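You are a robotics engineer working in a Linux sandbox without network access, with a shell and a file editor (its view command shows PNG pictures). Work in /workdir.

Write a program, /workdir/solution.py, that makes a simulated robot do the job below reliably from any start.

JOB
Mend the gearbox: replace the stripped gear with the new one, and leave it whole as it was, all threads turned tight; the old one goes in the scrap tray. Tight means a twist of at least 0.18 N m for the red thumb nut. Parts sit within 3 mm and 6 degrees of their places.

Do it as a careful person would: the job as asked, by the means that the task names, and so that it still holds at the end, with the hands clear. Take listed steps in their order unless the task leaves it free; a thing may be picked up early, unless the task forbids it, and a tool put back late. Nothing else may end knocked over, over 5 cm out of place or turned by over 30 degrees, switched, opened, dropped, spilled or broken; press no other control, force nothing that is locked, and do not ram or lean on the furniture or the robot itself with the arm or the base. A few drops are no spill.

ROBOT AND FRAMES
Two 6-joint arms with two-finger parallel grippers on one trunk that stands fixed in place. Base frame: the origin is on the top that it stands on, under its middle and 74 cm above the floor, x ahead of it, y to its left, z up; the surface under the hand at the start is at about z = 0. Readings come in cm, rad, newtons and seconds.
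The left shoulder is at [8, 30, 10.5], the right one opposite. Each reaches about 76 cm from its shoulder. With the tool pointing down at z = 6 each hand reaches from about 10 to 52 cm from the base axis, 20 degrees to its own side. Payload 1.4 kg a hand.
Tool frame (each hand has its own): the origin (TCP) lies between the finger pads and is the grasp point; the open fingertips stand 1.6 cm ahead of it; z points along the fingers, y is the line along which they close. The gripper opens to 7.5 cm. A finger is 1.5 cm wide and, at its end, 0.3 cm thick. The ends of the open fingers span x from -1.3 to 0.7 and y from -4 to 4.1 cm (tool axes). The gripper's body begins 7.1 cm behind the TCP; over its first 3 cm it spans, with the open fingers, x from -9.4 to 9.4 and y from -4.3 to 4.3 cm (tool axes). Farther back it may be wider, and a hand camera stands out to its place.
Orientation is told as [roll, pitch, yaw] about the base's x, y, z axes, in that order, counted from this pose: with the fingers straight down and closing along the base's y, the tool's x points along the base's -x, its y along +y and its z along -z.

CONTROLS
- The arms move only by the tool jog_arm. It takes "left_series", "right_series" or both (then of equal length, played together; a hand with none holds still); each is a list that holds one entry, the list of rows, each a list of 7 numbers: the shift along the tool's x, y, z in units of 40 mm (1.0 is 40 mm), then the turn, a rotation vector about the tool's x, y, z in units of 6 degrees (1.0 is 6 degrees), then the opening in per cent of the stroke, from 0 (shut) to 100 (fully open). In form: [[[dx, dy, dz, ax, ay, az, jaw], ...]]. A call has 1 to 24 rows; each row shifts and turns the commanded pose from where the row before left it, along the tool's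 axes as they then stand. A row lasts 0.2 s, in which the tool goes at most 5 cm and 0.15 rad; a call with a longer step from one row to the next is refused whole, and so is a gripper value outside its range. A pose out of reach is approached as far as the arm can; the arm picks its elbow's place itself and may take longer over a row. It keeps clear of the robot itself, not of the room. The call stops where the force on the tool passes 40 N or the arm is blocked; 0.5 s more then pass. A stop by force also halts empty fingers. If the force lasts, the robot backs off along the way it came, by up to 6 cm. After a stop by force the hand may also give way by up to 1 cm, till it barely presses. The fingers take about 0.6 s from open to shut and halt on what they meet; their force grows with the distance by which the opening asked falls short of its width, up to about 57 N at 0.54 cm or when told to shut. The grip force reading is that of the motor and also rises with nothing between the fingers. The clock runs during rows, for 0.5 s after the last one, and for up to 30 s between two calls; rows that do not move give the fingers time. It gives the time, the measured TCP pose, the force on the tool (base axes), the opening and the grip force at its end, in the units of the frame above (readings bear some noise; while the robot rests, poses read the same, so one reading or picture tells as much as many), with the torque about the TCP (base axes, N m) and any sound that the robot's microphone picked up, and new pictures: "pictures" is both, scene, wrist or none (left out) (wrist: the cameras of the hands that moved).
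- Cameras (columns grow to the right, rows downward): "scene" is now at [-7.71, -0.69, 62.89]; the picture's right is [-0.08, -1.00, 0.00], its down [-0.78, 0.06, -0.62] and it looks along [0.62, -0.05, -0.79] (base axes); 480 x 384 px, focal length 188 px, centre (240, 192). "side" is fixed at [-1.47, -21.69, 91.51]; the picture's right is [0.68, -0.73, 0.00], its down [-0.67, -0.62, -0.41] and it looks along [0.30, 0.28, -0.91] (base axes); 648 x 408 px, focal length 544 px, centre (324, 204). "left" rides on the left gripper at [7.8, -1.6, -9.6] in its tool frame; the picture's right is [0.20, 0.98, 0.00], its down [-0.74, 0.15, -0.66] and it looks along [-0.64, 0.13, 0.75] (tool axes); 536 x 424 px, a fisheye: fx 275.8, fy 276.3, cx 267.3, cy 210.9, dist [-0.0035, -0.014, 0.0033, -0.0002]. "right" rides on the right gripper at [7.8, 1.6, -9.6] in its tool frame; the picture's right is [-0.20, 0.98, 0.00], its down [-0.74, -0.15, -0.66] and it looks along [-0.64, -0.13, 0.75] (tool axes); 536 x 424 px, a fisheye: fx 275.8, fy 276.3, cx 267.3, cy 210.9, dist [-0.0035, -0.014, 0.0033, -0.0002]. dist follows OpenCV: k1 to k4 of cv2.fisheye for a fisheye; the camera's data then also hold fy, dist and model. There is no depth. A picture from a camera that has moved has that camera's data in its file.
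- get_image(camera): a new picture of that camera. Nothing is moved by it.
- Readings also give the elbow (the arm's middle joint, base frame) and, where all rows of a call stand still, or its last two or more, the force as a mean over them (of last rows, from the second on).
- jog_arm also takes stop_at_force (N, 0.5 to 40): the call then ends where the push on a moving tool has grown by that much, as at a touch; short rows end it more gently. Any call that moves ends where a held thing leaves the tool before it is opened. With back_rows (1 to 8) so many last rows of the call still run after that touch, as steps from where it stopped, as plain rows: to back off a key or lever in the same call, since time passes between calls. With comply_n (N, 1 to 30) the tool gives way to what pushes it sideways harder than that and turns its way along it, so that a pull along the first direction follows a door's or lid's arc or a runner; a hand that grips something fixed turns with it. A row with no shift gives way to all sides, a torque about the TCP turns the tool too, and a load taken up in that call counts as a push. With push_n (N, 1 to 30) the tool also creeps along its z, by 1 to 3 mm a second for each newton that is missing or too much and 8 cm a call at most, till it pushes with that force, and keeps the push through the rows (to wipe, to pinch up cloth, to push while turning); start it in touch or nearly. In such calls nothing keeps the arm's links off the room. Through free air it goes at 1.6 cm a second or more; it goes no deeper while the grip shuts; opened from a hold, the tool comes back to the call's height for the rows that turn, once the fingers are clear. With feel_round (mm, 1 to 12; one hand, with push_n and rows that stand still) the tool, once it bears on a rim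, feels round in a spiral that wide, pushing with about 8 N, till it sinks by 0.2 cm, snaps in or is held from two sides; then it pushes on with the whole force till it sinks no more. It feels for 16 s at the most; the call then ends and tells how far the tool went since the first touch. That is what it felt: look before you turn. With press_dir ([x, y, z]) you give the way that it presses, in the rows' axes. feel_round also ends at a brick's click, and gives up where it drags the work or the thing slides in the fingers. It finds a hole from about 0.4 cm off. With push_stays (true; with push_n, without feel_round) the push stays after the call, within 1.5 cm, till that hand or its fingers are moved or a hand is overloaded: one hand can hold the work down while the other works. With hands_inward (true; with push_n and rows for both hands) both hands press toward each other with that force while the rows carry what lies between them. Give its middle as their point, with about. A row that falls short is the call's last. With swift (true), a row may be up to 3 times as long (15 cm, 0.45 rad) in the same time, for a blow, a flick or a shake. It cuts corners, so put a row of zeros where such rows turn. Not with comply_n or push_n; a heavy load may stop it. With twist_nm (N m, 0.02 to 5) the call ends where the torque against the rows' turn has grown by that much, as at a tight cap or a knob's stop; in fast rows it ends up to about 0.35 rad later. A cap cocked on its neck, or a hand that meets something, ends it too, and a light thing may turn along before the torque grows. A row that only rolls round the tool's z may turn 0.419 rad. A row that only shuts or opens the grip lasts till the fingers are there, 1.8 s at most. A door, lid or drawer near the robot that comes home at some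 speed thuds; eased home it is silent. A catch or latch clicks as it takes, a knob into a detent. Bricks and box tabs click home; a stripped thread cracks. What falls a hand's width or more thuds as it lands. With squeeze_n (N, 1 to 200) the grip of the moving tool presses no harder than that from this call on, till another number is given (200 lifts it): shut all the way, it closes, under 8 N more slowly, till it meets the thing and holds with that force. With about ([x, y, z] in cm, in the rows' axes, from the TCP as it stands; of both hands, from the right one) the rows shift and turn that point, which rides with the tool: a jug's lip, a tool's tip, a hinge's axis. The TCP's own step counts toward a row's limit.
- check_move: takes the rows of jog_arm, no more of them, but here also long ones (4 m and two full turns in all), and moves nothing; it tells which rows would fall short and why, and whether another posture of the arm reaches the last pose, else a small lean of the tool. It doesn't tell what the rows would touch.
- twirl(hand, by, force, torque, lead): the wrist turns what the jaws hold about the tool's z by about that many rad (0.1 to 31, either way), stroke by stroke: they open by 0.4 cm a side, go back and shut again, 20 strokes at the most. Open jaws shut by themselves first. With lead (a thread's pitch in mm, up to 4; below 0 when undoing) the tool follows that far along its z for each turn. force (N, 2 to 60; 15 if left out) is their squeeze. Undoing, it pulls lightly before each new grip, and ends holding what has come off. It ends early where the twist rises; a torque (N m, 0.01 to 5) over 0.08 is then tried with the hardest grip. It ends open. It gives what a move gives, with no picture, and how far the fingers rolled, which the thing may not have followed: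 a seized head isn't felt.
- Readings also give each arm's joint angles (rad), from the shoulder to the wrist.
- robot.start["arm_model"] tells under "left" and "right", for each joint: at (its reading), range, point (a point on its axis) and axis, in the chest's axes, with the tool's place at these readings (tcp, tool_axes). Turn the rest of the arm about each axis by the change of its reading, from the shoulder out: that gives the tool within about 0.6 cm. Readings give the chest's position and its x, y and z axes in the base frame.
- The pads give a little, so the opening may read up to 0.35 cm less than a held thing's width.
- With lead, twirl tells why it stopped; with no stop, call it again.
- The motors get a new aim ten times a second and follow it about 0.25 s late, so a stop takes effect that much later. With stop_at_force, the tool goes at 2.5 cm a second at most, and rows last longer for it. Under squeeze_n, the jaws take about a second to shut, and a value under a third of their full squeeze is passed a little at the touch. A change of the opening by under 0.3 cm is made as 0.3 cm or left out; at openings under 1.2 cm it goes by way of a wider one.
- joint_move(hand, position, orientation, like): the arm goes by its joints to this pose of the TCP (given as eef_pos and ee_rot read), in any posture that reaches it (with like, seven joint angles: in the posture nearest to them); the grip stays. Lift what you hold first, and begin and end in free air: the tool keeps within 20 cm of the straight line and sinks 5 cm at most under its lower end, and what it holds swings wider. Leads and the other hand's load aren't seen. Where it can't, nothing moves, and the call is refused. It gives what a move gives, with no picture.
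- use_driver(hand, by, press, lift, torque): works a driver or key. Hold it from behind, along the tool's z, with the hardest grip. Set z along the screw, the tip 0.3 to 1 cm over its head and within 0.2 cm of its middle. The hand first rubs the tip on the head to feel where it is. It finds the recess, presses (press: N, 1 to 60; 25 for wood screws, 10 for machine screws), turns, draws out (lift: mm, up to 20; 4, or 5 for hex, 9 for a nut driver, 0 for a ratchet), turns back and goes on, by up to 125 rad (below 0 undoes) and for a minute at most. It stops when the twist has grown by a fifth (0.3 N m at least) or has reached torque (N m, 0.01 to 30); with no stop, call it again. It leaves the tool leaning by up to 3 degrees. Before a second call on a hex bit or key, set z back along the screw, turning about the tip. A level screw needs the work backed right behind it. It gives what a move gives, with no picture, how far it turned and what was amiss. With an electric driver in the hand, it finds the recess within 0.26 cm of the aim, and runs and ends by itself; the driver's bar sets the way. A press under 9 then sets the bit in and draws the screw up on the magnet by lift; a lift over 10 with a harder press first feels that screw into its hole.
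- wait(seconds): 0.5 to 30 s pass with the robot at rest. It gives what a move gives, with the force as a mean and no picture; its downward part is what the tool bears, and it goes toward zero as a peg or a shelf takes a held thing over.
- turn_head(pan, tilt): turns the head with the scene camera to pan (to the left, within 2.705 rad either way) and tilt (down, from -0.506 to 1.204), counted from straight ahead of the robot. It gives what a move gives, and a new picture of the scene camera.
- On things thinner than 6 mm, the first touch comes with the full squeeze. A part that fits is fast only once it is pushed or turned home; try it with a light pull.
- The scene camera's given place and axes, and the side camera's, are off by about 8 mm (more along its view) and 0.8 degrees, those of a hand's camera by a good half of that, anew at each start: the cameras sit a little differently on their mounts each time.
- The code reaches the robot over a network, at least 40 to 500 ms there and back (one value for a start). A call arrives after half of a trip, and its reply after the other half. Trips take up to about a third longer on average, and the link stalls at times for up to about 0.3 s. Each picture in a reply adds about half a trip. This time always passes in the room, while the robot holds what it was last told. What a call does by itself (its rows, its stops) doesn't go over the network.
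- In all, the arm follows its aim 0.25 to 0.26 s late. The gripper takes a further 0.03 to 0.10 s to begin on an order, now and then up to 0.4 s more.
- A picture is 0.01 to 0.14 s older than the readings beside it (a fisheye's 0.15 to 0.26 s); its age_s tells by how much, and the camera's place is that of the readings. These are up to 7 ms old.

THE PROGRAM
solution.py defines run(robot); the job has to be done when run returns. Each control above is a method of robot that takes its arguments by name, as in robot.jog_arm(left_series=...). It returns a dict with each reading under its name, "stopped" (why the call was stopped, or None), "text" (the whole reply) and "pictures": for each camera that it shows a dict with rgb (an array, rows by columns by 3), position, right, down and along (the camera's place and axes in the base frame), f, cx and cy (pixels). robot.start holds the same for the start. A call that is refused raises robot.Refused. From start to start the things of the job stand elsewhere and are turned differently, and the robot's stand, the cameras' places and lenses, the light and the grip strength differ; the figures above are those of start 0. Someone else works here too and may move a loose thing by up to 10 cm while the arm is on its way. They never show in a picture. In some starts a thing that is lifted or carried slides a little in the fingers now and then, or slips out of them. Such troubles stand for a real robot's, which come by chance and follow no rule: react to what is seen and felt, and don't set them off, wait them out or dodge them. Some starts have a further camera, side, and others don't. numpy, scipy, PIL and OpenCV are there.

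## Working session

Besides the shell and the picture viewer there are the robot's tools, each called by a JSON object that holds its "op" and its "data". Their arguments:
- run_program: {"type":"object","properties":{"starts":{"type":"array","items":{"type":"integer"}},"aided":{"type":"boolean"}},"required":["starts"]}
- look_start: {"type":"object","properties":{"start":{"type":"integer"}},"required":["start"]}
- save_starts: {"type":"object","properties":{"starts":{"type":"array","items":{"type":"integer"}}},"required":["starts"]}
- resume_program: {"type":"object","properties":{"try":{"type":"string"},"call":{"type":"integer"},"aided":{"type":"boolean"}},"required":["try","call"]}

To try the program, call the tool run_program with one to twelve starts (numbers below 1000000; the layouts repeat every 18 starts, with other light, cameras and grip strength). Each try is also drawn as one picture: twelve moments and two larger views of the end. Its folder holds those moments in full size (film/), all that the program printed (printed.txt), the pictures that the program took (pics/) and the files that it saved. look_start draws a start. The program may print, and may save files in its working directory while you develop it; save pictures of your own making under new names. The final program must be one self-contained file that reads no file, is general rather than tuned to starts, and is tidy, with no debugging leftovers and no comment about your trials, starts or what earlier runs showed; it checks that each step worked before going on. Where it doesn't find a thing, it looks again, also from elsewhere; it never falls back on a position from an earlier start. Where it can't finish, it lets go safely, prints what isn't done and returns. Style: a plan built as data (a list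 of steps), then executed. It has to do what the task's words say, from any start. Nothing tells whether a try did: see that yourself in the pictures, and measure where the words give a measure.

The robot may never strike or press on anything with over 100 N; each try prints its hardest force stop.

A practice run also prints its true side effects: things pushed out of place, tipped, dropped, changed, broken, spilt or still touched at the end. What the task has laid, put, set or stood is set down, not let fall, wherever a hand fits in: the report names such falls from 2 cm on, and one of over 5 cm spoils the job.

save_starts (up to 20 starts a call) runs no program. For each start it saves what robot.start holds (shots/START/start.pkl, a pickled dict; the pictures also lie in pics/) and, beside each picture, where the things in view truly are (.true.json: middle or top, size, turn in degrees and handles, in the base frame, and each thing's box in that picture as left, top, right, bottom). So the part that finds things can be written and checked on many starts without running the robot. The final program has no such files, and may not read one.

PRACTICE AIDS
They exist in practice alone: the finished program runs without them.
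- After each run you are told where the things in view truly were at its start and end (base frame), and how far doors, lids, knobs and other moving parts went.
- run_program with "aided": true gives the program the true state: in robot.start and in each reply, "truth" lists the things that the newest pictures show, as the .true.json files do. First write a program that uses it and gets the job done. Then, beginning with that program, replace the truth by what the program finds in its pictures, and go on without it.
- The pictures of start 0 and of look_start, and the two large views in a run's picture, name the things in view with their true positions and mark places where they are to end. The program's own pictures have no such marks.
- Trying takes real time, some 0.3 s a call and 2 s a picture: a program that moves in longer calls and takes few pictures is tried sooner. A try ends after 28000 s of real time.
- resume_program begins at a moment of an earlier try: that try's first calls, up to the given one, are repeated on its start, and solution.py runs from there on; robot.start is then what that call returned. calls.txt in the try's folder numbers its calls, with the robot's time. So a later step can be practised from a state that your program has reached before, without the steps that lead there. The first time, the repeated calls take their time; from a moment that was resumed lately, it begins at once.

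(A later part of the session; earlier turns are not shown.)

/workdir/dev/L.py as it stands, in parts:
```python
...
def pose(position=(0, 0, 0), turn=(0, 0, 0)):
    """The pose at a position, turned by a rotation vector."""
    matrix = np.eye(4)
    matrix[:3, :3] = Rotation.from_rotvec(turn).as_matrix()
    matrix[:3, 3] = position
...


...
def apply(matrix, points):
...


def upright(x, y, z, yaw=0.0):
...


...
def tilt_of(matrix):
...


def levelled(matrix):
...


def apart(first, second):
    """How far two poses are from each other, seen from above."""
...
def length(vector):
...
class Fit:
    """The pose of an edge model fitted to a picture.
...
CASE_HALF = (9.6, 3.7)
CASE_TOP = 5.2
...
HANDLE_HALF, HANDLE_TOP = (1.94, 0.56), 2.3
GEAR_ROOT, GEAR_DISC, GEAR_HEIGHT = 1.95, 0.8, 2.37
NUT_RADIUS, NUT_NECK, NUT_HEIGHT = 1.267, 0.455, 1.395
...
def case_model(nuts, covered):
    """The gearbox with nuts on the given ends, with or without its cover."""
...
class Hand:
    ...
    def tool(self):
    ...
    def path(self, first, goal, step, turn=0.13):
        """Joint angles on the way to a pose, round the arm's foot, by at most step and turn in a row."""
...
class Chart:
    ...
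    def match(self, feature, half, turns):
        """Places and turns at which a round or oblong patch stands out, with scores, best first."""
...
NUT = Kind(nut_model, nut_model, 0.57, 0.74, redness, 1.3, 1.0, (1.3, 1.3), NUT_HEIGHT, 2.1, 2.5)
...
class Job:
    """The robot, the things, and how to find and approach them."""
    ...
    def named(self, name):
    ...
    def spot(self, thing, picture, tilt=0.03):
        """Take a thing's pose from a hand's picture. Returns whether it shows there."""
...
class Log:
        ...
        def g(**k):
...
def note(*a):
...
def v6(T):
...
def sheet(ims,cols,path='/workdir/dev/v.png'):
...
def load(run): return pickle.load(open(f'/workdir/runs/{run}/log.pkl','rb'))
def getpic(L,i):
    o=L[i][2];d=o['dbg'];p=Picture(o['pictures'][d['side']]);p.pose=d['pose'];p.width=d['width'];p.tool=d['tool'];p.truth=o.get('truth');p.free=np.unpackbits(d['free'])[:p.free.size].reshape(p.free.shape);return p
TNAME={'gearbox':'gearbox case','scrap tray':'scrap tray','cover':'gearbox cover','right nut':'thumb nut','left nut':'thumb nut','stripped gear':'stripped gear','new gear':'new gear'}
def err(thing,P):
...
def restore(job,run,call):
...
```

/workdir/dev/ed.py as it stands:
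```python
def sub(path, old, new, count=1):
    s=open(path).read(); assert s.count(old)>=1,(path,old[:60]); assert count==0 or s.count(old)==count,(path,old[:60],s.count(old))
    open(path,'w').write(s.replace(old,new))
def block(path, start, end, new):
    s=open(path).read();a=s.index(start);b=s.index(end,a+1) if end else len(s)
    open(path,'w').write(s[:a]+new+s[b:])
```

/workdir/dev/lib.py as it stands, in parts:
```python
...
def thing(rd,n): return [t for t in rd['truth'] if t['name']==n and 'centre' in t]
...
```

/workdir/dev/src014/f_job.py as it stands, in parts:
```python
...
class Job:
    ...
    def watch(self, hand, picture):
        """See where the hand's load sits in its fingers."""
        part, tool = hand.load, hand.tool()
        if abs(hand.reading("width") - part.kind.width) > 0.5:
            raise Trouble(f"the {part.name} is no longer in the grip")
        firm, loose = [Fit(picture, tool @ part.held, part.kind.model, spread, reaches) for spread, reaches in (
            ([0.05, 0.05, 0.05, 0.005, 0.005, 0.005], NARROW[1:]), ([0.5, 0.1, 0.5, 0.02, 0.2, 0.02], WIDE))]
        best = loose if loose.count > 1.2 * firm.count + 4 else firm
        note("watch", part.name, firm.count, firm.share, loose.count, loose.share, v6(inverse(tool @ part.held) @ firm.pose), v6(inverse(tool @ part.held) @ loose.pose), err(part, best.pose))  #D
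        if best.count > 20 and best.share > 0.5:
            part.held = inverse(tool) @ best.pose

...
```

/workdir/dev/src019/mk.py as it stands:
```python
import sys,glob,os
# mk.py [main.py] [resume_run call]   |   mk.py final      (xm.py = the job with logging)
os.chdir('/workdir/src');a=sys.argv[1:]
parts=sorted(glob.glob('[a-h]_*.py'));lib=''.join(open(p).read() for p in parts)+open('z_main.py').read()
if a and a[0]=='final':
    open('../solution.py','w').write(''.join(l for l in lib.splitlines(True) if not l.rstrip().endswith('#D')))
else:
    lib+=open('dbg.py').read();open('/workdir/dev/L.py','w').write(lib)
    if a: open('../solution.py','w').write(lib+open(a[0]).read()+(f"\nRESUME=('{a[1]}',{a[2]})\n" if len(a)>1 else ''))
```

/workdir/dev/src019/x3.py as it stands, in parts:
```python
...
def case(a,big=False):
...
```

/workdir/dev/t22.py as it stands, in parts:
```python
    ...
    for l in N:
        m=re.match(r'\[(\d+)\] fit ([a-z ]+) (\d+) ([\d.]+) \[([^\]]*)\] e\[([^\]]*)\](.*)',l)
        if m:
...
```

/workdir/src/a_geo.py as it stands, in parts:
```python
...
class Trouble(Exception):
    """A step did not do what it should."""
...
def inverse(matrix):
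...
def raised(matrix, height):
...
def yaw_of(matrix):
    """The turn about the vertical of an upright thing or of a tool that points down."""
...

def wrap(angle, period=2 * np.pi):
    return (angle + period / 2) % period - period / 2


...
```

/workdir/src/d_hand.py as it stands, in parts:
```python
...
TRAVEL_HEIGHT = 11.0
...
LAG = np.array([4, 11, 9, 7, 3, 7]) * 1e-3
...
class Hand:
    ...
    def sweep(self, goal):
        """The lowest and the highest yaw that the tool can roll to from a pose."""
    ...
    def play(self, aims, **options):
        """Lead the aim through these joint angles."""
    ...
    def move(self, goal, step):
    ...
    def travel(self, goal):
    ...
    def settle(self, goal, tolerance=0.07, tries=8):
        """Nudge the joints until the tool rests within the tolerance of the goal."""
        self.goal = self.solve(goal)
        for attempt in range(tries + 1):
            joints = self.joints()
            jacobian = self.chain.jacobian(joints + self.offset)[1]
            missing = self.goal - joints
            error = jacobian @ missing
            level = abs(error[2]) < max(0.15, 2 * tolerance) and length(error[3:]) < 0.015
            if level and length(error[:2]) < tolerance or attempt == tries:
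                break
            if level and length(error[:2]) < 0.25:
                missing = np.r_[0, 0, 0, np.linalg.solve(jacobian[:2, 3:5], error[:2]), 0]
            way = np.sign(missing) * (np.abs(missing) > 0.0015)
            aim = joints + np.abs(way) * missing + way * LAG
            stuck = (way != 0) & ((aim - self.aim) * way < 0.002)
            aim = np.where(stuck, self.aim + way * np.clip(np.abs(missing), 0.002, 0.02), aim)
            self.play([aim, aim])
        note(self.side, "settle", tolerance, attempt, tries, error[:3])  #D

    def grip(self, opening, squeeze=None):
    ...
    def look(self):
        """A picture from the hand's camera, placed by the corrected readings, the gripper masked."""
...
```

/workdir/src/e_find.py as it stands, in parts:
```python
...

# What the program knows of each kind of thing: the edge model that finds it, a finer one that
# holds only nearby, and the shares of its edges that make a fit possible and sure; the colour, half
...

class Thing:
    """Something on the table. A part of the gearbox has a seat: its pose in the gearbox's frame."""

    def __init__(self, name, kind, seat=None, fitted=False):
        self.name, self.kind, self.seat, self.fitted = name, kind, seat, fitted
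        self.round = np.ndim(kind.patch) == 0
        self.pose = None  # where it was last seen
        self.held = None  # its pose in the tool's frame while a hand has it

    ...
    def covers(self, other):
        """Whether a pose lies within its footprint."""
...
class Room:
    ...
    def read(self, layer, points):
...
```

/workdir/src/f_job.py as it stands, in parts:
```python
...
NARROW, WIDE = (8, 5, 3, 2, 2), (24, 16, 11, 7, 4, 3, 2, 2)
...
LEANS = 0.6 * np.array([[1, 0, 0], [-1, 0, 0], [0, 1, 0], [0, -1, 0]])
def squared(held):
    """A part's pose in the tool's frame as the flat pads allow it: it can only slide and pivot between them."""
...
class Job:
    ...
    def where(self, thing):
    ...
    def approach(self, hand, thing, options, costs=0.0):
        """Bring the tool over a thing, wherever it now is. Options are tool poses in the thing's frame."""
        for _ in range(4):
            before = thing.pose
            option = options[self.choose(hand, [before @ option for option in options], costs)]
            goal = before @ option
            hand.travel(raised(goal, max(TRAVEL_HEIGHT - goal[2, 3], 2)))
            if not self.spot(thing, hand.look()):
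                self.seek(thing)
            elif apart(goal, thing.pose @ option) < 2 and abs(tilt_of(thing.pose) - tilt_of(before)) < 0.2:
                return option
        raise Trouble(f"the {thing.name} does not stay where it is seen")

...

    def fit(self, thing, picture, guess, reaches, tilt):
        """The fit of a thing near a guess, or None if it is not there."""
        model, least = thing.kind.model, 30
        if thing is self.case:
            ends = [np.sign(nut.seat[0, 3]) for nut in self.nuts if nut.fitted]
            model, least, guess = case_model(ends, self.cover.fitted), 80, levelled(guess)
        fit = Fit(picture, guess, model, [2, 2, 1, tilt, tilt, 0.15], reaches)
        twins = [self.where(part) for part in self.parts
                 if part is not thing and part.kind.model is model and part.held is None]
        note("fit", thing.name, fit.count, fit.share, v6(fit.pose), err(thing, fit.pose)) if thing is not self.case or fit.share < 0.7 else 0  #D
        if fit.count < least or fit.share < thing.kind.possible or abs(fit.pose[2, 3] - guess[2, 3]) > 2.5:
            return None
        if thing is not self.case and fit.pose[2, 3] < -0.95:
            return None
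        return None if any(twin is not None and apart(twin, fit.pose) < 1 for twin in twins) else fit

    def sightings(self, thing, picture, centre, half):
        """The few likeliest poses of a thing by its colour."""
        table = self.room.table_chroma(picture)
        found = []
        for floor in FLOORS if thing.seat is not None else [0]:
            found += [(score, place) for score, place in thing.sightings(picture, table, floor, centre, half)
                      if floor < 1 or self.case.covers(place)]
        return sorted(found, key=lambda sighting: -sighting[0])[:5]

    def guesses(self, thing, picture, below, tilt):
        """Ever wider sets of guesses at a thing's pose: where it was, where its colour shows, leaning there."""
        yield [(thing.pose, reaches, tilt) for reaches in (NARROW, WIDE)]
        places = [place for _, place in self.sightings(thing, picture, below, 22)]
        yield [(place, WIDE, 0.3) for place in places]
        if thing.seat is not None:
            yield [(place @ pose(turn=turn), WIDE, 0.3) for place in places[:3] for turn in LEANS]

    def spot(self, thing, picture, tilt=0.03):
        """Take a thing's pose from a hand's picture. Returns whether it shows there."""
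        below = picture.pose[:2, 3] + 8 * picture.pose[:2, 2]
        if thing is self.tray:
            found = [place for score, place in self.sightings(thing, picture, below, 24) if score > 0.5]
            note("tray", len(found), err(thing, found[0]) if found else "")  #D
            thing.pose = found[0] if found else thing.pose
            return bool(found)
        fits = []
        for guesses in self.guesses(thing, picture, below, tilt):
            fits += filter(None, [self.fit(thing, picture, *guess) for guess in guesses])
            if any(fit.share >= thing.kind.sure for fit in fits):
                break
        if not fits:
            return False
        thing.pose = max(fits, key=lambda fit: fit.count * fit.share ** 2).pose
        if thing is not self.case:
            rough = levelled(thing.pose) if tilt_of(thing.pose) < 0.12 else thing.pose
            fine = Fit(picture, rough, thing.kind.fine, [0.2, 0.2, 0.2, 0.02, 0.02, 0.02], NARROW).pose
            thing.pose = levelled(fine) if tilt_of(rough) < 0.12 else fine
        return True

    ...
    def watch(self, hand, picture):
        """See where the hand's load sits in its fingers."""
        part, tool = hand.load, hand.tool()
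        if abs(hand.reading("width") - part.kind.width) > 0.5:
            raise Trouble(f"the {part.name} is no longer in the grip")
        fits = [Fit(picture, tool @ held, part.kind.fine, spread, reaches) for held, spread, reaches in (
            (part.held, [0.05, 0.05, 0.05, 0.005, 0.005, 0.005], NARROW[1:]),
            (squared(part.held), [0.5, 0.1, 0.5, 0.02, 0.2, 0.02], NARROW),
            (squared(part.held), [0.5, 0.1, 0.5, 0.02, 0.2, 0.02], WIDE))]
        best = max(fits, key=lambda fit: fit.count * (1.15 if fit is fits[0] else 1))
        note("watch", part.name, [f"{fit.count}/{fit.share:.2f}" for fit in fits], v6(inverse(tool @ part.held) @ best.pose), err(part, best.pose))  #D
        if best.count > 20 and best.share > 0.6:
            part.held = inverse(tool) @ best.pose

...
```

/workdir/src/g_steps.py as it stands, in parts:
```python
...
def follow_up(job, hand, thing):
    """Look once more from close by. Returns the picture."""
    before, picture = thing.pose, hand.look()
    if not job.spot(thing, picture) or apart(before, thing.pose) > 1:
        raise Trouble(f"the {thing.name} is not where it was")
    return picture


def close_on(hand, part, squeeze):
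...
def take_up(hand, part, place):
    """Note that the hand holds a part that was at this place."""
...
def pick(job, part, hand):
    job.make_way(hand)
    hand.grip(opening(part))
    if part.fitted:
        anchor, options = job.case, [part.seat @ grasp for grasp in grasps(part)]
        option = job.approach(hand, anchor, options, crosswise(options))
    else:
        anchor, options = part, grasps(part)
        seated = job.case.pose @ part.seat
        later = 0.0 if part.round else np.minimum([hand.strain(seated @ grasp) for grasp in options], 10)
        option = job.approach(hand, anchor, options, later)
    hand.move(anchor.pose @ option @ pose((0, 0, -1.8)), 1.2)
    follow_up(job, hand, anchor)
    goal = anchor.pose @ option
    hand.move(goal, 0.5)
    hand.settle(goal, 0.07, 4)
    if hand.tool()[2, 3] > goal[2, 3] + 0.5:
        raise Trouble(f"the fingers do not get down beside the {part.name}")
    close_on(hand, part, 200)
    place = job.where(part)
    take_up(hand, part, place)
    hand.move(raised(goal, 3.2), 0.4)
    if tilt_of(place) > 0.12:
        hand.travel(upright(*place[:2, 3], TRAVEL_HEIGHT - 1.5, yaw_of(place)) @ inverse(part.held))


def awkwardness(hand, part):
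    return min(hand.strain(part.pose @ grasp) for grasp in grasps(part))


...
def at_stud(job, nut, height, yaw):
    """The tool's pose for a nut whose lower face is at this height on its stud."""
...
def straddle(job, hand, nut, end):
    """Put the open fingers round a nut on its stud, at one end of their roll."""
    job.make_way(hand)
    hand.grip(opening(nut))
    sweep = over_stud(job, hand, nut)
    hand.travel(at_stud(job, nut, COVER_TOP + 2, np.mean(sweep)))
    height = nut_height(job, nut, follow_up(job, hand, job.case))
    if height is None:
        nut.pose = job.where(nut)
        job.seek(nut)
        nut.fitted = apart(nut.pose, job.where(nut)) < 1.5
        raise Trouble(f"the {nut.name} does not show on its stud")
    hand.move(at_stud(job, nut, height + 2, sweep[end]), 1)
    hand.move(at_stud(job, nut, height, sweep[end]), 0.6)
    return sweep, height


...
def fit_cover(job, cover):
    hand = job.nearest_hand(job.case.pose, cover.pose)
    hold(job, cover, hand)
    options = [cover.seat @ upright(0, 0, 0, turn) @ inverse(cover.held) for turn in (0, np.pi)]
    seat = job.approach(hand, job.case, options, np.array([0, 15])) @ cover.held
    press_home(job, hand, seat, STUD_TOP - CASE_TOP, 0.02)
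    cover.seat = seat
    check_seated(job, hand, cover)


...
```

```bash
cd /workdir/dev && cat > t24.py <<'E'
# offline test of Job.spot: t24.py NAME stale|near [every]
from L import *
import L,sys,time,functools
from multiprocessing import Pool
L.note=lambda *a:None
np.set_printoptions(precision=1,suppress=True)
name,mode=sys.argv[1:3];every=int(sys.argv[3]) if len(sys.argv)>3 else 1
SET=[x for x in pickle.load(open('set.pkl','rb')) if x['what']=='fit' and name in x['name']][::every]
class R: start=pickle.load(open('/workdir/shots/0/start.pkl','rb'))
def one(k):
    x=SET[k];job=Job(R);restore(job,x['run'],x['state']);p=getpic([(0,0,x['o'])],0);th=job.named(x['name']);rng=np.random.default_rng(k)
    T=[t for t in p.truth if TNAME[th.name] in t['name'] and 'centre' in t];C=[t for t in p.truth if 'gearbox case' in t['name'] and 'centre' in t]
    m=re.search(r'\[([^\]]*)\] e',x['line'][6:]);g=np.array(m.group(1).split(),float)
    if not T: return None
    t=min(T,key=lambda t:length(g[:2]-t['centre'][:2]))
    if t['tilt']>90 or length(np.subtract(t['centre'][:2],p.tool[:2,3]))>9 or (th.kind is NUT and t['centre'][2]>6 and 'fit the' not in x['step']): return None
    if C and apart(job.case.pose,upright(*C[0]['centre']))>2: return None
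    for q in job.parts: q.held=None
    th.fitted=False
    # offset of the hand's frame, from the gearbox
    off=job.case.pose[:2,3]-C[0]['centre'][:2] if C else np.zeros(2)
    z=t['centre'][2]-th.kind.top/2;yaw=np.radians(t['yaw'])
    if mode=='stale': th.pose=upright(*(off+t['centre'][:2]+rng.normal(0,1.5,2)),0,yaw+rng.normal(0,.15))
    else: th.pose=upright(*(off+t['centre'][:2]+rng.normal(0,.3,2)),z+rng.normal(0,.2),yaw+rng.normal(0,.02))
    t0=time.process_time();ok=job.spot(th,p);dt=time.process_time()-t0
    e=apply(th.pose,[0,0,th.kind.top/2])-t['centre']-np.r_[off,0]
    return x['run'],x['i'],ok,e,np.degrees(tilt_of(th.pose)),t['tilt'],t['centre'][2],dt
with Pool(2) as P: res=[r for r in P.map(one,range(len(SET))) if r]
bad=[r for r in res if not r[2] or length(r[3][:2])>1.2 or abs(r[3][2])>.6 or abs(r[4]-r[5])>7.5]
print(name,mode,len(res),'missed',sum(not r[2] for r in res),'wrong',sum(r[2] for r in bad),'cpu',np.percentile([r[7] for r in res],[50,100]),'z err',np.percentile([r[3][2] for r in res if r[2]],[2,16,50,84,98]).round(2))
for r in bad[:14]: print('  ',r[0],r[1],r[2],r[3],'tilt %.0f/%.0f z %.1f'%r[4:7])
E
export OMP_NUM_THREADS=1 OPENBLAS_NUM_THREADS=1; time python3 t24.py cover stale; python3 t24.py cover near
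```

```text
cover stale 154 missed 0 wrong 20 cpu [1.6 2.1] z err [-1.3 -0.1  0.1  0.2  0.4]
   019_start15 362 True [0.3 0.1 0.5] tilt 8/0 z 1.2
   019_start17 341 True [-21.7  18.4  -0.3] tilt 24/0 z 1.2
   020_start6 408 True [-2.3 16.4 -3.7] tilt 31/0 z 6.4
   020_start9 441 True [ 0.3  0.3 -0.7] tilt 20/21 z 2.4
   020_start9 450 True [ 0.2 -0.3 -1.3] tilt 20/21 z 2.4
   021_start10 452 True [ 0.3  0.  -0.8] tilt 0/0 z 6.4
   021_start10 456 True [ 8.5 17.5 -5.8] tilt 30/0 z 6.4
   021_start7 333 True [ 0.6  0.4 -1.3] tilt 24/0 z 6.4
   021_start7 358 True [-0.  -0.2  0.3] tilt 24/0 z 6.4
   021_start7 401 True [-15.2  16.4  -0.7] tilt 28/22 z 2.4
   021_start7 404 True [-14.7  15.4  -0.7] tilt 20/22 z 2.4
   021_start7 432 True [-0.  -0.2  0.5] tilt 23/0 z 6.4
   021_start7 460 True [-0.1 -0.7  0.6] tilt 15/23 z 2.5
   021_start7 534 True [-0.1 -0.3  0.4] tilt 23/0 z 6.4
cover near 154 missed 0 wrong 11 cpu [0.1 2.1] z err [-0.5 -0.1  0.1  0.2  0.4]
   019_start15 362 True [0.3 0.1 0.5] tilt 8/0 z 1.2
   020_start9 441 True [ 0.3  0.3 -0.7] tilt 20/21 z 2.4
   020_start9 450 True [ 0.2 -0.3 -1.3] tilt 20/21 z 2.4
   021_start7 358 True [-0.  -0.1  0.3] tilt 24/0 z 6.4
   021_start7 404 True [-14.7  15.4  -0.7] tilt 20/22 z 2.4
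   021_start7 432 True [-0.  -0.2  0.5] tilt 23/0 z 6.4
   021_start7 460 True [-0.1 -0.7  0.7] tilt 15/23 z 2.5
   021_start9 299 True [-0.1 -0.2  0.2] tilt 24/0 z 1.2
   021_start9 413 True [-0.3 -0.2  0.3] tilt 23/0 z 1.2
   021_start9 451 True [ 0.4 -0.3  0.3] tilt 26/0 z 1.2
   021_start9 532 True [-14.3  20.9  -0.5] tilt 26/0 z 1.2
real	1m32.369s
user	3m0.219s
sys	0m1.508s
```

```bash
cd /workdir && cat > /tmp/e.py <<'E'
import sys;sys.path.insert(0,'/workdir/dev')
from ed import *
block('src/f_job.py','    def fit(self','    def sightings(self','''    def fit(self, thing, picture, guess, reaches, tilt):
        """The fit of a thing near a guess, or None if it is not there."""
        kind, spread = thing.kind, [2, 2, 1, tilt, tilt, 0.15]
        if thing is self.case:
            ends = [np.sign(nut.seat[0, 3]) for nut in self.nuts if nut.fitted]
            fit = Fit(picture, levelled(guess), case_model(ends, self.cover.fitted), spread, reaches)
            plausible = fit.count >= 80
        else:
            rough = Fit(picture, guess, kind.rough, spread, WIDE).pose if reaches is WIDE else guess
            fit = Fit(picture, rough, kind.model, spread, NARROW)
            twins = [self.where(part) for part in self.parts
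                     if part is not thing and part.kind.model is kind.model and part.held is None]
            plausible = (fit.count >= 30 and fit.pose[2, 3] > -0.95
                         and all(twin is None or apart(twin, fit.pose) > 1 for twin in twins))
        note("fit", thing.name, fit.count, fit.share, v6(fit.pose), err(thing, fit.pose)) if thing is not self.case or fit.share < 0.7 else 0  #D
        return fit if plausible and fit.share >= kind.possible and abs(fit.pose[2, 3] - guess[2, 3]) < 2.5 else None

''')
block('src/f_job.py','    def guesses(self','    def spot(self','''    def guesses(self, thing, picture, below, tilt):
        """Ever wider sets of guesses at a thing's pose: where it was, where its colour shows, leaning there."""
        yield [(thing.pose, reaches, tilt) for reaches in (NARROW, WIDE)]
        if thing.seat is not None and self.case.covers(thing.pose):
            yield [(self.case.pose @ thing.seat, NARROW, tilt)]
        places = [place for _, place in self.sightings(thing, picture, below, 22)]
        yield [(place, WIDE, lean) for place in places for lean in (0.03, 0.3)]
        if thing.seat is not None:
            yield [(place @ pose(turn=turn), WIDE, 0.3) for place in places[:3] for turn in LEANS]

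''')
sub('src/f_job.py','''        if thing is not self.case:
            rough = levelled(thing.pose) if tilt_of(thing.pose) < 0.12 else thing.pose
            fine = Fit(picture, rough, thing.kind.fine, [0.2, 0.2, 0.2, 0.02, 0.02, 0.02], NARROW).pose
            thing.pose = levelled(fine) if tilt_of(rough) < 0.12 else fine
''','''        if thing is not self.case and tilt_of(thing.pose) < 0.12:
            spread = [0.2, 0.2, 0.2, 0.02, 0.02, 0.02]
            thing.pose = levelled(Fit(picture, levelled(thing.pose), thing.kind.model, spread, NARROW).pose)
''')
sub('src/f_job.py','part.kind.fine, spread','part.kind.model, spread')
block('src/e_find.py','# What the program knows','class Thing:','''# What the program knows of each kind of thing: a rough edge model that finds it, the full one, and
# the shares of its edges that make a fit possible and sure; the colour, half size and height of the
# patch that gives it away; half its footprint and its height; and, for a part, how high above its
# lower face the TCP goes, and how wide it is there.
Kind = namedtuple("Kind", "rough model possible sure colour patch patch_z half top grip_z width")
CASE = Kind(None, None, 0.42, 0.42, grey_or_red, (9.4, 3.5), CASE_TOP, (10.8, 5.6), 7.5, None, None)
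TRAY = Kind(None, None, None, None, redness, (6.3, 5.3), 2.5, (6.5, 5.5), 3.2, None, None)
NUT = Kind(nut_model, nut_model, 0.57, 0.74, redness, 1.3, 1.0, (1.3, 1.3), NUT_HEIGHT, 2.1, 2.5)
COVER = Kind(handle_model, cover_model, 0.3, 0.7, redness, (2.1, 0.7), 1.5, CASE_HALF, HANDLE_TOP, 2.45, 1.15)
NEW_GEAR = Kind(gear_model, gear_model, 0.57, 0.74, whiteness, 2.0, 1.0, (2.4, 2.4), GEAR_HEIGHT, 2.7, 1.6)
OLD_GEAR = NEW_GEAR._replace(possible=0.48, sure=0.65, colour=yellowness)


''')
E
python3 /tmp/e.py; python3 src/mk.py; cd dev; python3 - <<'E'
s=open('t24.py').read()
s=s.replace("L.note=lambda *a:None","FITS=[]\nL.note=lambda *a:FITS.append(a[2:5]) if a[0]=='fit' else None")
s=s.replace("t0=time.process_time();","FITS.clear();t0=time.process_time();")
s=s.replace("t['centre'][2],dt\n","t['centre'][2],dt,max(FITS,key=lambda f:f[0]*f[1]**2)[:2]\n")
s=s.replace("'tilt %.0f/%.0f z %.1f'%r[4:7])","'tilt %.0f/%.0f z %.1f'%r[4:7],'%d/%.2f'%r[8])\nfor lab,sel in (('low',lambda r:r[5]<7 and r[6]<3),('high',lambda r:r[5]<7 and r[6]>3),('tilted',lambda r:r[5]>=7)):\n    v=np.array([r[8] for r in res if sel(r) and not any(r is b for b in bad)]).reshape(-1,2)\n    if len(v): print(lab,len(v),'count',np.percentile(v[:,0],[0,10,50]),'share',np.percentile(v[:,1]*100,[0,10,25,50]))")
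open('t24.py','w').write(s)
E
export OMP_NUM_THREADS=1 OPENBLAS_NUM_THREADS=1; python3 t24.py cover stale; python3 t24.py cover near
```

```text
cover stale 154 missed 0 wrong 3 cpu [0.1 2.8] z err [-0.2 -0.   0.1  0.1  0.3]
   020_start9 441 True [-0.6  7.6  5.2] tilt 12/21 z 2.4 174/0.30
   020_start9 450 True [ 0.2 -0.3 -1.3] tilt 20/21 z 2.4 179/0.44
   021_start7 463 True [-0.  -0.6  1.1] tilt 35/23 z 2.5 92/0.32
low 102 count [145.  169.1 201.5] share [59.4 77.8 81.1 86.2]
high 36 count [142. 150. 170.] share [55.3 64.  70.5 74.4]
tilted 13 count [176.  181.6 215. ] share [63.3 69.  71.4 80.7]
cover near 154 missed 0 wrong 3 cpu [0.1 2.8] z err [-0.2 -0.   0.1  0.1  0.3]
   020_start9 441 True [ 0.1  0.  -0.1] tilt 0/21 z 2.4 121/0.51
   020_start9 450 True [ 0.2 -0.3 -1.3] tilt 20/21 z 2.4 179/0.44
   021_start7 463 True [-0.  -0.6  1. ] tilt 35/23 z 2.5 97/0.36
low 102 count [136.  169.1 201. ] share [58.8 77.9 80.9 85.8]
high 36 count [142. 152. 171.] share [55.3 66.3 70.6 74.1]
tilted 13 count [174.  181.6 215. ] share [63.3 68.1 71.4 81.3]
```

```bash
cd /workdir && awk -F'[][]' '$2>=507 && $2<=526' runs/021_start9/notes.txt | cut -c1-150; cd dev; python3 - <<'E'
from L import *
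np.set_printoptions(precision=2,suppress=True)
Lg=load('021_start9')
for i in range(508,528):
    n,k,o=Lg[i]
    if 'right_eef_pos' in o: print(i,n,len(k.get('right_series',[[]])[0]),o['right_eef_pos'],np.round(o['right_ee_rot'],2),o['right_force'],o['right_width'])
E
```

```text
[507] watch cover [37/0.00 159/0.95 159/0.95] [-0.41 0.03 -0.25 0.40 -4.93 -0.46] e[0.24 -0.02 1.23] y-0 tilt7
[508] set down cover -0.01 [0.20 3.90 6.60]
[513] choose right [31.11 -6.61 2.16] 80.93 0.52 -0.62
[516] fit cover 12 0.00 [31.38 -6.48 -0.01 0.02 -0.07 -97.14] e[-0.22 0.02 -0.01] y3
[516] fit cover 88 1.00 [31.90 -6.53 -0.05 -0.19 -1.08 -99.29] e[0.30 -0.03 -0.05] y1
[519] fit cover 71 0.97 [31.85 -6.50 -0.01 -1.18 -0.40 -99.46] e[0.25 -0.00 -0.01] y1
[519] fit cover 71 0.97 [31.85 -6.50 -0.01 -1.18 -0.41 -99.46] e[0.25 -0.00 -0.01] y1
[524] right settle 0.07 4 4 [0.75 -0.20 -1.15]
[524] TROUBLE the fingers do not get down beside the cover
[524] == fit the cover
[526] choose right [31.84 -6.52 2.50] 80.35 0.52 -0.63
508 jog_arm 8 [32.48, -7.57, 3.03] [ 0.04 -0.08  1.4 ] [0.2, 3.9, 6.6] 1.12
509 jog_arm 1 [31.74, -6.89, 3.08] [ 0.04 -0.08  1.44] [0.6, -1.7, 1.4] 1.12
510 jog_arm 1 [31.18, -7.11, 2.76] [ 0.05 -0.06  1.44] [-1.1, -1.6, -0.1] 2.63
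511 jog_arm 6 [30.99, -7.29, 4.67] [ 0.07 -0.04  1.45] [-0.9, 0.0, -0.4] 2.63
512 jog_arm 1 [30.99, -7.28, 4.68] [ 0.07 -0.04  1.45] [-0.3, -0.7, -1.4] 2.63
514 jog_arm 9 [30.04, -6.22, 10.75] [0.04 0.02 1.49] [-0.8, -2.6, -1.2] 2.63
515 wait 0 [30.04, -6.2, 10.75] [0.04 0.02 1.49] [-0.5, -0.3, -0.9] 2.63
517 jog_arm 8 [31.01, -6.21, 4.19] [0.04 0.   1.47] [-0.6, -0.7, -0.2] 2.63
518 wait 0 [31.02, -6.19, 4.16] [0.04 0.   1.47] [-0.9, -0.4, -0.5] 2.63
520 jog_arm 6 [31.1, -6.09, 4.05] [ 0.03 -0.    1.46] [0.2, 2.3, 12.4] 2.6
521 jog_arm 2 [31.14, -6.12, 4.02] [ 0.02 -0.01  1.45] [-2.0, 3.6, 14.3] 2.6
522 jog_arm 2 [31.15, -6.17, 3.95] [ 0.02 -0.02  1.44] [-4.3, 4.1, 17.4] 2.6
523 jog_arm 2 [31.23, -6.23, 3.9] [ 0.03 -0.02  1.44] [-6.8, 5.4, 25.2] 2.55
524 jog_arm 2 [31.14, -6.37, 3.76] [ 0.03 -0.02  1.43] [-7.7, 5.3, 27.6] 2.55
525 jog_arm 1 [31.15, -6.37, 3.76] [ 0.03 -0.02  1.43] [-7.5, 6.7, 27.0] 2.55
527 jog_arm 11 [31.36, -6.67, 10.42] [0.04 0.01 1.44] [0.1, 0.6, 0.5] 2.63
```

```bash
cd /workdir && python3 - <<'E'
import glob,re,collections
for d in sorted(glob.glob('/workdir/runs/01[89]_start*')+glob.glob('/workdir/runs/02*_start*')):
    best=collections.defaultdict(list);step=''
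    for l in open(d+'/notes.txt'):
        if '==' in l: step=l.split('==')[1].strip()
        m=re.match(r'\[(\d+)\] fit gearbox (\d+) ([\d.]+) (.*)',l)
        if m: best[m.group(1),step].append((float(m.group(3)),int(m.group(2)),m.group(4)))
    for k,v in best.items():
        b=max(v)
        if .38<=b[0]<.56 and len(v)>=2: print(d[-11:],k,b[:2],b[2][-26:])
E
```

```text
019_start12 ('143', 'undo the left nut') (0.38, 84) 4] e[0.70 -0.02 -0.02] y-0
019_start12 ('321', 'fit the new gear') (0.38, 142) 1] e[-2.11 -0.74 -0.03] y1
019_start15 ('7', 'calibrate the left hand') (0.41, 175) .68] e[0.85 1.15 -0.09] y2
019_start15 ('324', 'fit the new gear') (0.39, 139) 13] e[-1.06 1.09 0.02] y-1
019_start16 ('7', 'calibrate the left hand') (0.39, 195) 23] e[0.37 -2.24 0.01] y-0
019_start16 ('267', 'find the stripped gear') (0.52, 214) .84] e[0.46 0.15 -0.00] y0
019_start16 ('269', 'find the stripped gear') (0.55, 219) .82] e[0.46 0.16 -0.01] y0
/019_start5 ('233', 'lift the cover off') (0.51, 219) .43] e[-0.42 0.21 0.05] y1
/019_start5 ('236', 'lift the cover off') (0.43, 198) .38] e[-0.36 0.17 0.07] y1
/019_start5 ('353', 'fit the cover') (0.5, 229) .26] e[-0.30 0.25 0.08] y1
/020_start4 ('7', 'calibrate the left hand') (0.42, 249) 39] e[-1.29 0.93 -0.08] y1
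/020_start4 ('19', 'calibrate the left hand') (0.4, 49) 5] e[6.06 16.02 0.19] y-45
/020_start6 ('532', 'screw the right nut on tight') (0.55, 191) 6] e[0.94 -0.69 -0.17] y-1
/020_start6 ('633', 'screw the right nut on tight') (0.53, 195) 4] e[0.99 -0.69 -0.16] y-1
/020_start9 ('11', 'calibrate the left hand') (0.39, 124) .35] e[0.11 0.34 0.82] y-2
/021_start7 ('7', 'calibrate the left hand') (0.5, 190) 8] e[-1.03 -1.10 -0.01] y5
/021_start7 ('19', 'calibrate the left hand') (0.54, 167) 11] e[0.07 -1.15 -0.02] y5
/021_start9 ('11', 'calibrate the left hand') (0.42, 121) .05] e[0.13 0.34 0.79] y-2
```

```bash
cd /workdir && cat > /tmp/e.py <<'E'
import sys;sys.path.insert(0,'/workdir/dev')
from ed import *
sub('src/e_find.py','cover_model, 0.3, 0.7,','cover_model, 0.52, 0.7,')
sub('src/e_find.py','Kind(None, None, 0.42, 0.42,','Kind(None, None, 0.42, 0.55,')
block('src/f_job.py','        fits = [Fit(picture, tool @ held','        best = max(fits','''        loose = [0.5, 0.1, 0.5, 0.02, 0.2, 0.02]
        guesses = [(part.held, [0.05, 0.05, 0.05, 0.005, 0.005, 0.005], NARROW[1:]), (squared(part.held), loose, NARROW)]
        guesses += [(pose(turn=(0, pitch, 0)) @ squared(part.held), loose, WIDE)
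                    for pitch in ([0] if part.round else [0, 0.3, -0.3, 0.6, -0.6])]
        fits = [Fit(picture, tool @ held, part.kind.model, spread, reaches) for held, spread, reaches in guesses]
''')
sub('src/d_hand.py','''            self.play([aim, aim])
''','''            self.play([aim, aim])
        self.aim = joints + np.clip(self.aim - joints, -1.5 * LAG, 1.5 * LAG)
''')
sub('src/g_steps.py','''apart(before, thing.pose) > 1:
''','''not alike(before, thing.pose, 1):
''')
sub('src/f_job.py','''            elif apart(goal, thing.pose @ option) < 2 and abs(tilt_of(thing.pose) - tilt_of(before)) < 0.2:
''','''            elif alike(goal, thing.pose @ option, 2):
''')
sub('src/a_geo.py','''def wrap(angle''','''def alike(first, second, tolerance):
    """Whether two poses lean the same way and are within a tolerance, seen from above."""
    return apart(first, second) < tolerance and length(first[:3, 2] - second[:3, 2]) < 0.2


def wrap(angle''')
block('src/g_steps.py','    hand.move(anchor.pose @ option @ pose((0, 0, -1.8)), 1.2)','def awkwardness','''    back = pose((0, 0, -1.8))
    hand.move(anchor.pose @ option @ back, 1.2)
    follow_up(job, hand, anchor)
    goal = anchor.pose @ option
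    hand.settle(goal @ back, 0.25, 3)
    hand.move(goal, 0.5)
    if hand.tool()[2, 3] > goal[2, 3] + 0.7:
        hand.move(goal @ back, 0.5)
        raise Trouble(f"the fingers do not get down beside the {part.name}")
    hand.settle(goal, 0.07, 4)
    close_on(hand, part, 200)
    take_up(hand, part, job.where(part))
    hand.move(raised(goal, 3.2), 0.4)
    job.watch(hand, hand.look())
    lifted = hand.tool() @ part.held
    if tilt_of(lifted) > 0.12:
        hand.travel(upright(*lifted[:2, 3], TRAVEL_HEIGHT - 1.5, yaw_of(lifted)) @ inverse(part.held))


''')
sub('src/g_steps.py','''    hand.move(at_stud(job, nut, height, sweep[end]), 0.6)
''','''    hand.settle(at_stud(job, nut, height + 2, sweep[end]), 0.25, 3)
    hand.move(at_stud(job, nut, height, sweep[end]), 0.6)
''')
sub('src/g_steps.py','''np.array([0, 15])) @ cover.held
''','''np.array([0, 15])) @ cover.held
    job.watch(hand, hand.look())
''')
E
python3 /tmp/e.py; python3 src/mk.py; cd dev; export OMP_NUM_THREADS=1 OPENBLAS_NUM_THREADS=1; for n in nut "new gear" "stripped"; do for m in stale near; do python3 t24.py "$n" $m; done; done
```

```text
nut stale 71 missed 0 wrong 16 cpu [0.1 0.4] z err [-0.7 -0.5 -0.3 -0.2 -0.1]
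   018_start8 363 True [-0.1 -0.4 -0.7] tilt 0/0 z 1.1 94/1.00
   018_start8 528 True [-1.5  0.1 -0.3] tilt 0/0 z 0.7 94/1.00
   018_start8 531 True [-1.7  0.4 -0.2] tilt 0/0 z 0.7 94/1.00
   019_start11 387 True [-0.2 -0.5 -0.7] tilt 20/23 z 0.9 77/0.88
   019_start12 576 True [-1.3 -0.4 -0.3] tilt 0/0 z 0.7 94/1.00
   019_start12 579 True [-1.5 -0.4 -0.2] tilt 0/0 z 0.7 91/0.94
   019_start15 552 True [-2.   1.1 -0.5] tilt 0/0 z 0.7 94/1.00
   019_start15 555 True [-2.2  1.2 -0.4] tilt 0/0 z 0.7 91/0.96
   019_start17 529 True [-1.3  0.9 -0.2] tilt 0/0 z 0.7 94/1.00
   019_start17 532 True [-1.3  0.9 -0.1] tilt 0/0 z 0.7 92/0.95
   019_start5 378 True [-0.1 -0.4 -0.7] tilt 0/0 z 1.1 94/1.00
   020_start4 155 True [-0.3 -0.2 -0.7] tilt 0/0 z 1.1 94/1.00
   020_start4 509 True [-0.3 -0.  -0.7] tilt 0/0 z 1.1 94/1.00
   020_start4 529 True [-0.2  0.  -0.7] tilt 0/0 z 1.1 94/1.00
low 54 count [83.  89.3 94. ] share [ 82.   93.2  95.6 100. ]
tilted 1 count [71. 71. 71.] share [70. 70. 70. 70.]
nut near 71 missed 0 wrong 16 cpu [0.1 0.5] z err [-0.7 -0.5 -0.3 -0.2 -0.1]
   018_start8 363 True [-0.1 -0.4 -0.7] tilt 0/0 z 1.1 94/1.00
   018_start8 528 True [-1.5  0.1 -0.3] tilt 0/0 z 0.7 94/1.00
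   018_start8 531 True [-1.7  0.4 -0.2] tilt 0/0 z 0.7 94/1.00
   019_start11 387 True [-0.2 -0.5 -0.7] tilt 23/23 z 0.9 77/0.88
   019_start12 576 True [-1.3 -0.4 -0.3] tilt 0/0 z 0.7 94/1.00
   019_start12 579 True [-1.5 -0.4 -0.2] tilt 0/0 z 0.7 90/0.92
   019_start15 552 True [-2.   1.1 -0.5] tilt 0/0 z 0.7 94/1.00
   019_start15 555 True [-2.2  1.2 -0.4] tilt 0/0 z 0.7 90/0.95
   019_start17 529 True [-1.3  0.9 -0.2] tilt 0/0 z 0.7 94/1.00
   019_start17 532 True [-1.3  0.9 -0.1] tilt 0/0 z 0.7 92/0.95
   019_start5 378 True [-0.1 -0.4 -0.7] tilt 0/0 z 1.1 94/1.00
   020_start4 155 True [-0.3 -0.2 -0.7] tilt 0/0 z 1.1 94/1.00
   020_start4 509 True [-0.3 -0.  -0.7] tilt 0/0 z 1.1 94/1.00
   020_start4 529 True [-0.2  0.  -0.7] tilt 0/0 z 1.1 94/1.00
low 54 count [82.  89.3 94. ] share [ 78.   92.   97.7 100. ]
tilted 1 count [74. 74. 74.] share [77.3 77.3 77.3 77.3]
new gear stale 62 missed 3 wrong 17 cpu [0.2 0.8] z err [-0.5 -0.4 -0.2 -0.1  0.3]
   018_start2 300 True [-1.1 -0.5 -0.2] tilt 0/0 z 1.6 99/0.79
   018_start2 304 True [-1.1 -0.7 -0.3] tilt 0/0 z 1.6 110/0.97
   018_start2 307 True [-1.1 -0.6 -0.2] tilt 0/0 z 1.6 78/0.79
   018_start8 289 True [ 1.4 -0.4 -0.2] tilt 0/0 z 1.6 103/0.88
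   018_start8 292 True [ 1.3 -0.4 -0.3] tilt 0/0 z 1.6 79/0.79
   019_start12 295 True [ 1.8  0.7 -0.3] tilt 0/0 z 1.6 110/0.97
   019_start12 298 True [1.6 0.7 0. ] tilt 0/0 z 1.6 67/0.89
   019_start12 311 True [ 1.5  0.4 -0.3] tilt 0/0 z 1.6 111/0.98
   019_start12 314 True [ 1.6  0.5 -0.2] tilt 0/0 z 1.6 82/0.90
   019_start13 303 False [ 0.5  2.3 -0.4] tilt 0/0 z 1.6 63/0.52
   019_start13 306 True [14.7 14.8 -0.2] tilt 35/0 z 1.6 56/0.59
   019_start14 289 True [6.4 9.4 0.6] tilt 24/0 z 1.6 48/0.64
   019_start14 298 False [ 1.9  1.2 -0.4] tilt 0/0 z 1.6 42/0.22
   019_start14 301 False [-1.8  0.2 -0.4] tilt 0/0 z 1.6 28/0.25
low 23 count [ 34.   79.2 101. ] share [80.4 82.8 88.3 90.4]
high 15 count [84.  85.8 91. ] share [78.3 87.4 89.1 91.5]
tilted 4 count [71.  72.8 88.5] share [70.  74.  80.  85.8]
new gear near 62 missed 1 wrong 15 cpu [0.1 0.8] z err [-0.5 -0.4 -0.3 -0.1  0.3]
   018_start2 300 True [-1.1 -0.5 -0.2] tilt 0/0 z 1.6 102/0.85
   018_start2 304 True [-1.1 -0.7 -0.3] tilt 0/0 z 1.6 109/0.95
   018_start2 307 True [-1.1 -0.6 -0.2] tilt 0/0 z 1.6 79/0.81
   018_start8 289 True [ 1.4 -0.4 -0.2] tilt 0/0 z 1.6 99/0.87
   018_start8 292 True [ 1.4 -0.4 -0.3] tilt 0/0 z 1.6 81/0.83
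   019_start12 295 True [ 1.8  0.7 -0.3] tilt 0/0 z 1.6 109/0.97
   019_start12 298 True [1.6 0.7 0. ] tilt 0/0 z 1.6 67/0.86
   019_start12 311 True [ 1.5  0.4 -0.3] tilt 0/0 z 1.6 111/0.98
   019_start12 314 True [ 1.6  0.5 -0.2] tilt 0/0 z 1.6 83/0.92
   019_start14 289 False [ 0.1 -0.  -0.1] tilt 0/0 z 1.6 45/0.56
   019_start15 312 True [ 1.8 -0.6 -0.4] tilt 0/0 z 1.6 106/0.92
   019_start15 315 True [ 1.9 -0.7 -0.4] tilt 0/0 z 1.6 79/0.84
   019_start17 302 True [ 1.2 -1.3 -0.2] tilt 0/0 z 1.6 108/0.96
   019_start17 306 True [ 1.3 -1.3 -0.4] tilt 0/0 z 1.6 111/0.98
low 27 count [31.  75.2 97. ] share [69.  79.6 84.7 90.9]
high 15 count [81.  83.4 90. ] share [79.6 85.4 86.5 88.6]
tilted 4 count [67.  69.7 87.5] share [60.  65.5 73.8 81.7]
stripped stale 26 missed 0 wrong 1 cpu [0.1 0.5] z err [-0.6 -0.4 -0.3 -0.2 -0.1]
   020_start9 329 True [ 0.   0.2 -0.6] tilt 0/0 z 1.6 109/0.96
low 6 count [61.  65.  97.5] share [67.6 67.9 71.1 82.5]
high 19 count [76. 81. 88.] share [65.  66.7 70.  75. ]
stripped near 26 missed 0 wrong 1 cpu [0.1 0.5] z err [-0.6 -0.4 -0.3 -0.2 -0.1]
   020_start9 329 True [ 0.   0.2 -0.6] tilt 0/0 z 1.6 109/0.97
low 6 count [62.  66.5 98.5] share [68.2 68.3 71.3 83.3]
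high 19 count [77.  81.4 88. ] share [66.7 69.4 70.8 76.9]
```

```bash
cd /workdir/dev && cat > t25.py <<'E'
from L import *
import sys
ims=[]
for a in sys.argv[1:]:
    run,i=a.split(':');Lg=load(run);p=getpic(Lg,int(i));ims.append(p.rgb[:330])
    for l in open(f'/workdir/runs/{run}/notes.txt'):
        if l.startswith(f'[{i}] ') and ('fit' not in l or float(l.split('[')[1].split()[-1])>.45): print(run,l.strip()[:140])
sheet(ims,2)
E
python3 t25.py 019_start13:303 019_start13:306 019_start14:289 019_start14:298
```

```text
019_start13 [303] fit new gear 110 0.96 [25.34 -28.39 -0.01 -0.52 -0.48 -89.94] e[-0.46 -0.29 -0.41]
019_start13 [306] fit new gear 84 0.89 [25.24 -28.39 0.16 -0.72 0.08 -89.90] e[-0.56 -0.29 -0.24]
019_start13 [306] fit new gear 83 0.89 [25.24 -28.39 0.16 -0.70 0.02 -89.86] e[-0.56 -0.29 -0.24]
019_start14 [289] fit new gear 48 0.46 [29.26 -19.07 1.82 -33.47 31.46 -85.61] e[0.96 16.63 1.42]
019_start14 [289] TROUBLE the new gear is not where it wasTraceback (most recent call last):
  File "/workdir/dev/t25.py", line 7, in <module>
    if l.startswith(f'[{i}] ') and ('fit' not in l or float(l.split('[')[1].split()[-1])>.45): print(run,l.strip()[:140])
                                                      ~~~~~^^^^^^^^^^^^^^^^^^^^^^^^^^^^^
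ValueError: could not convert string to float: 'gear'
```

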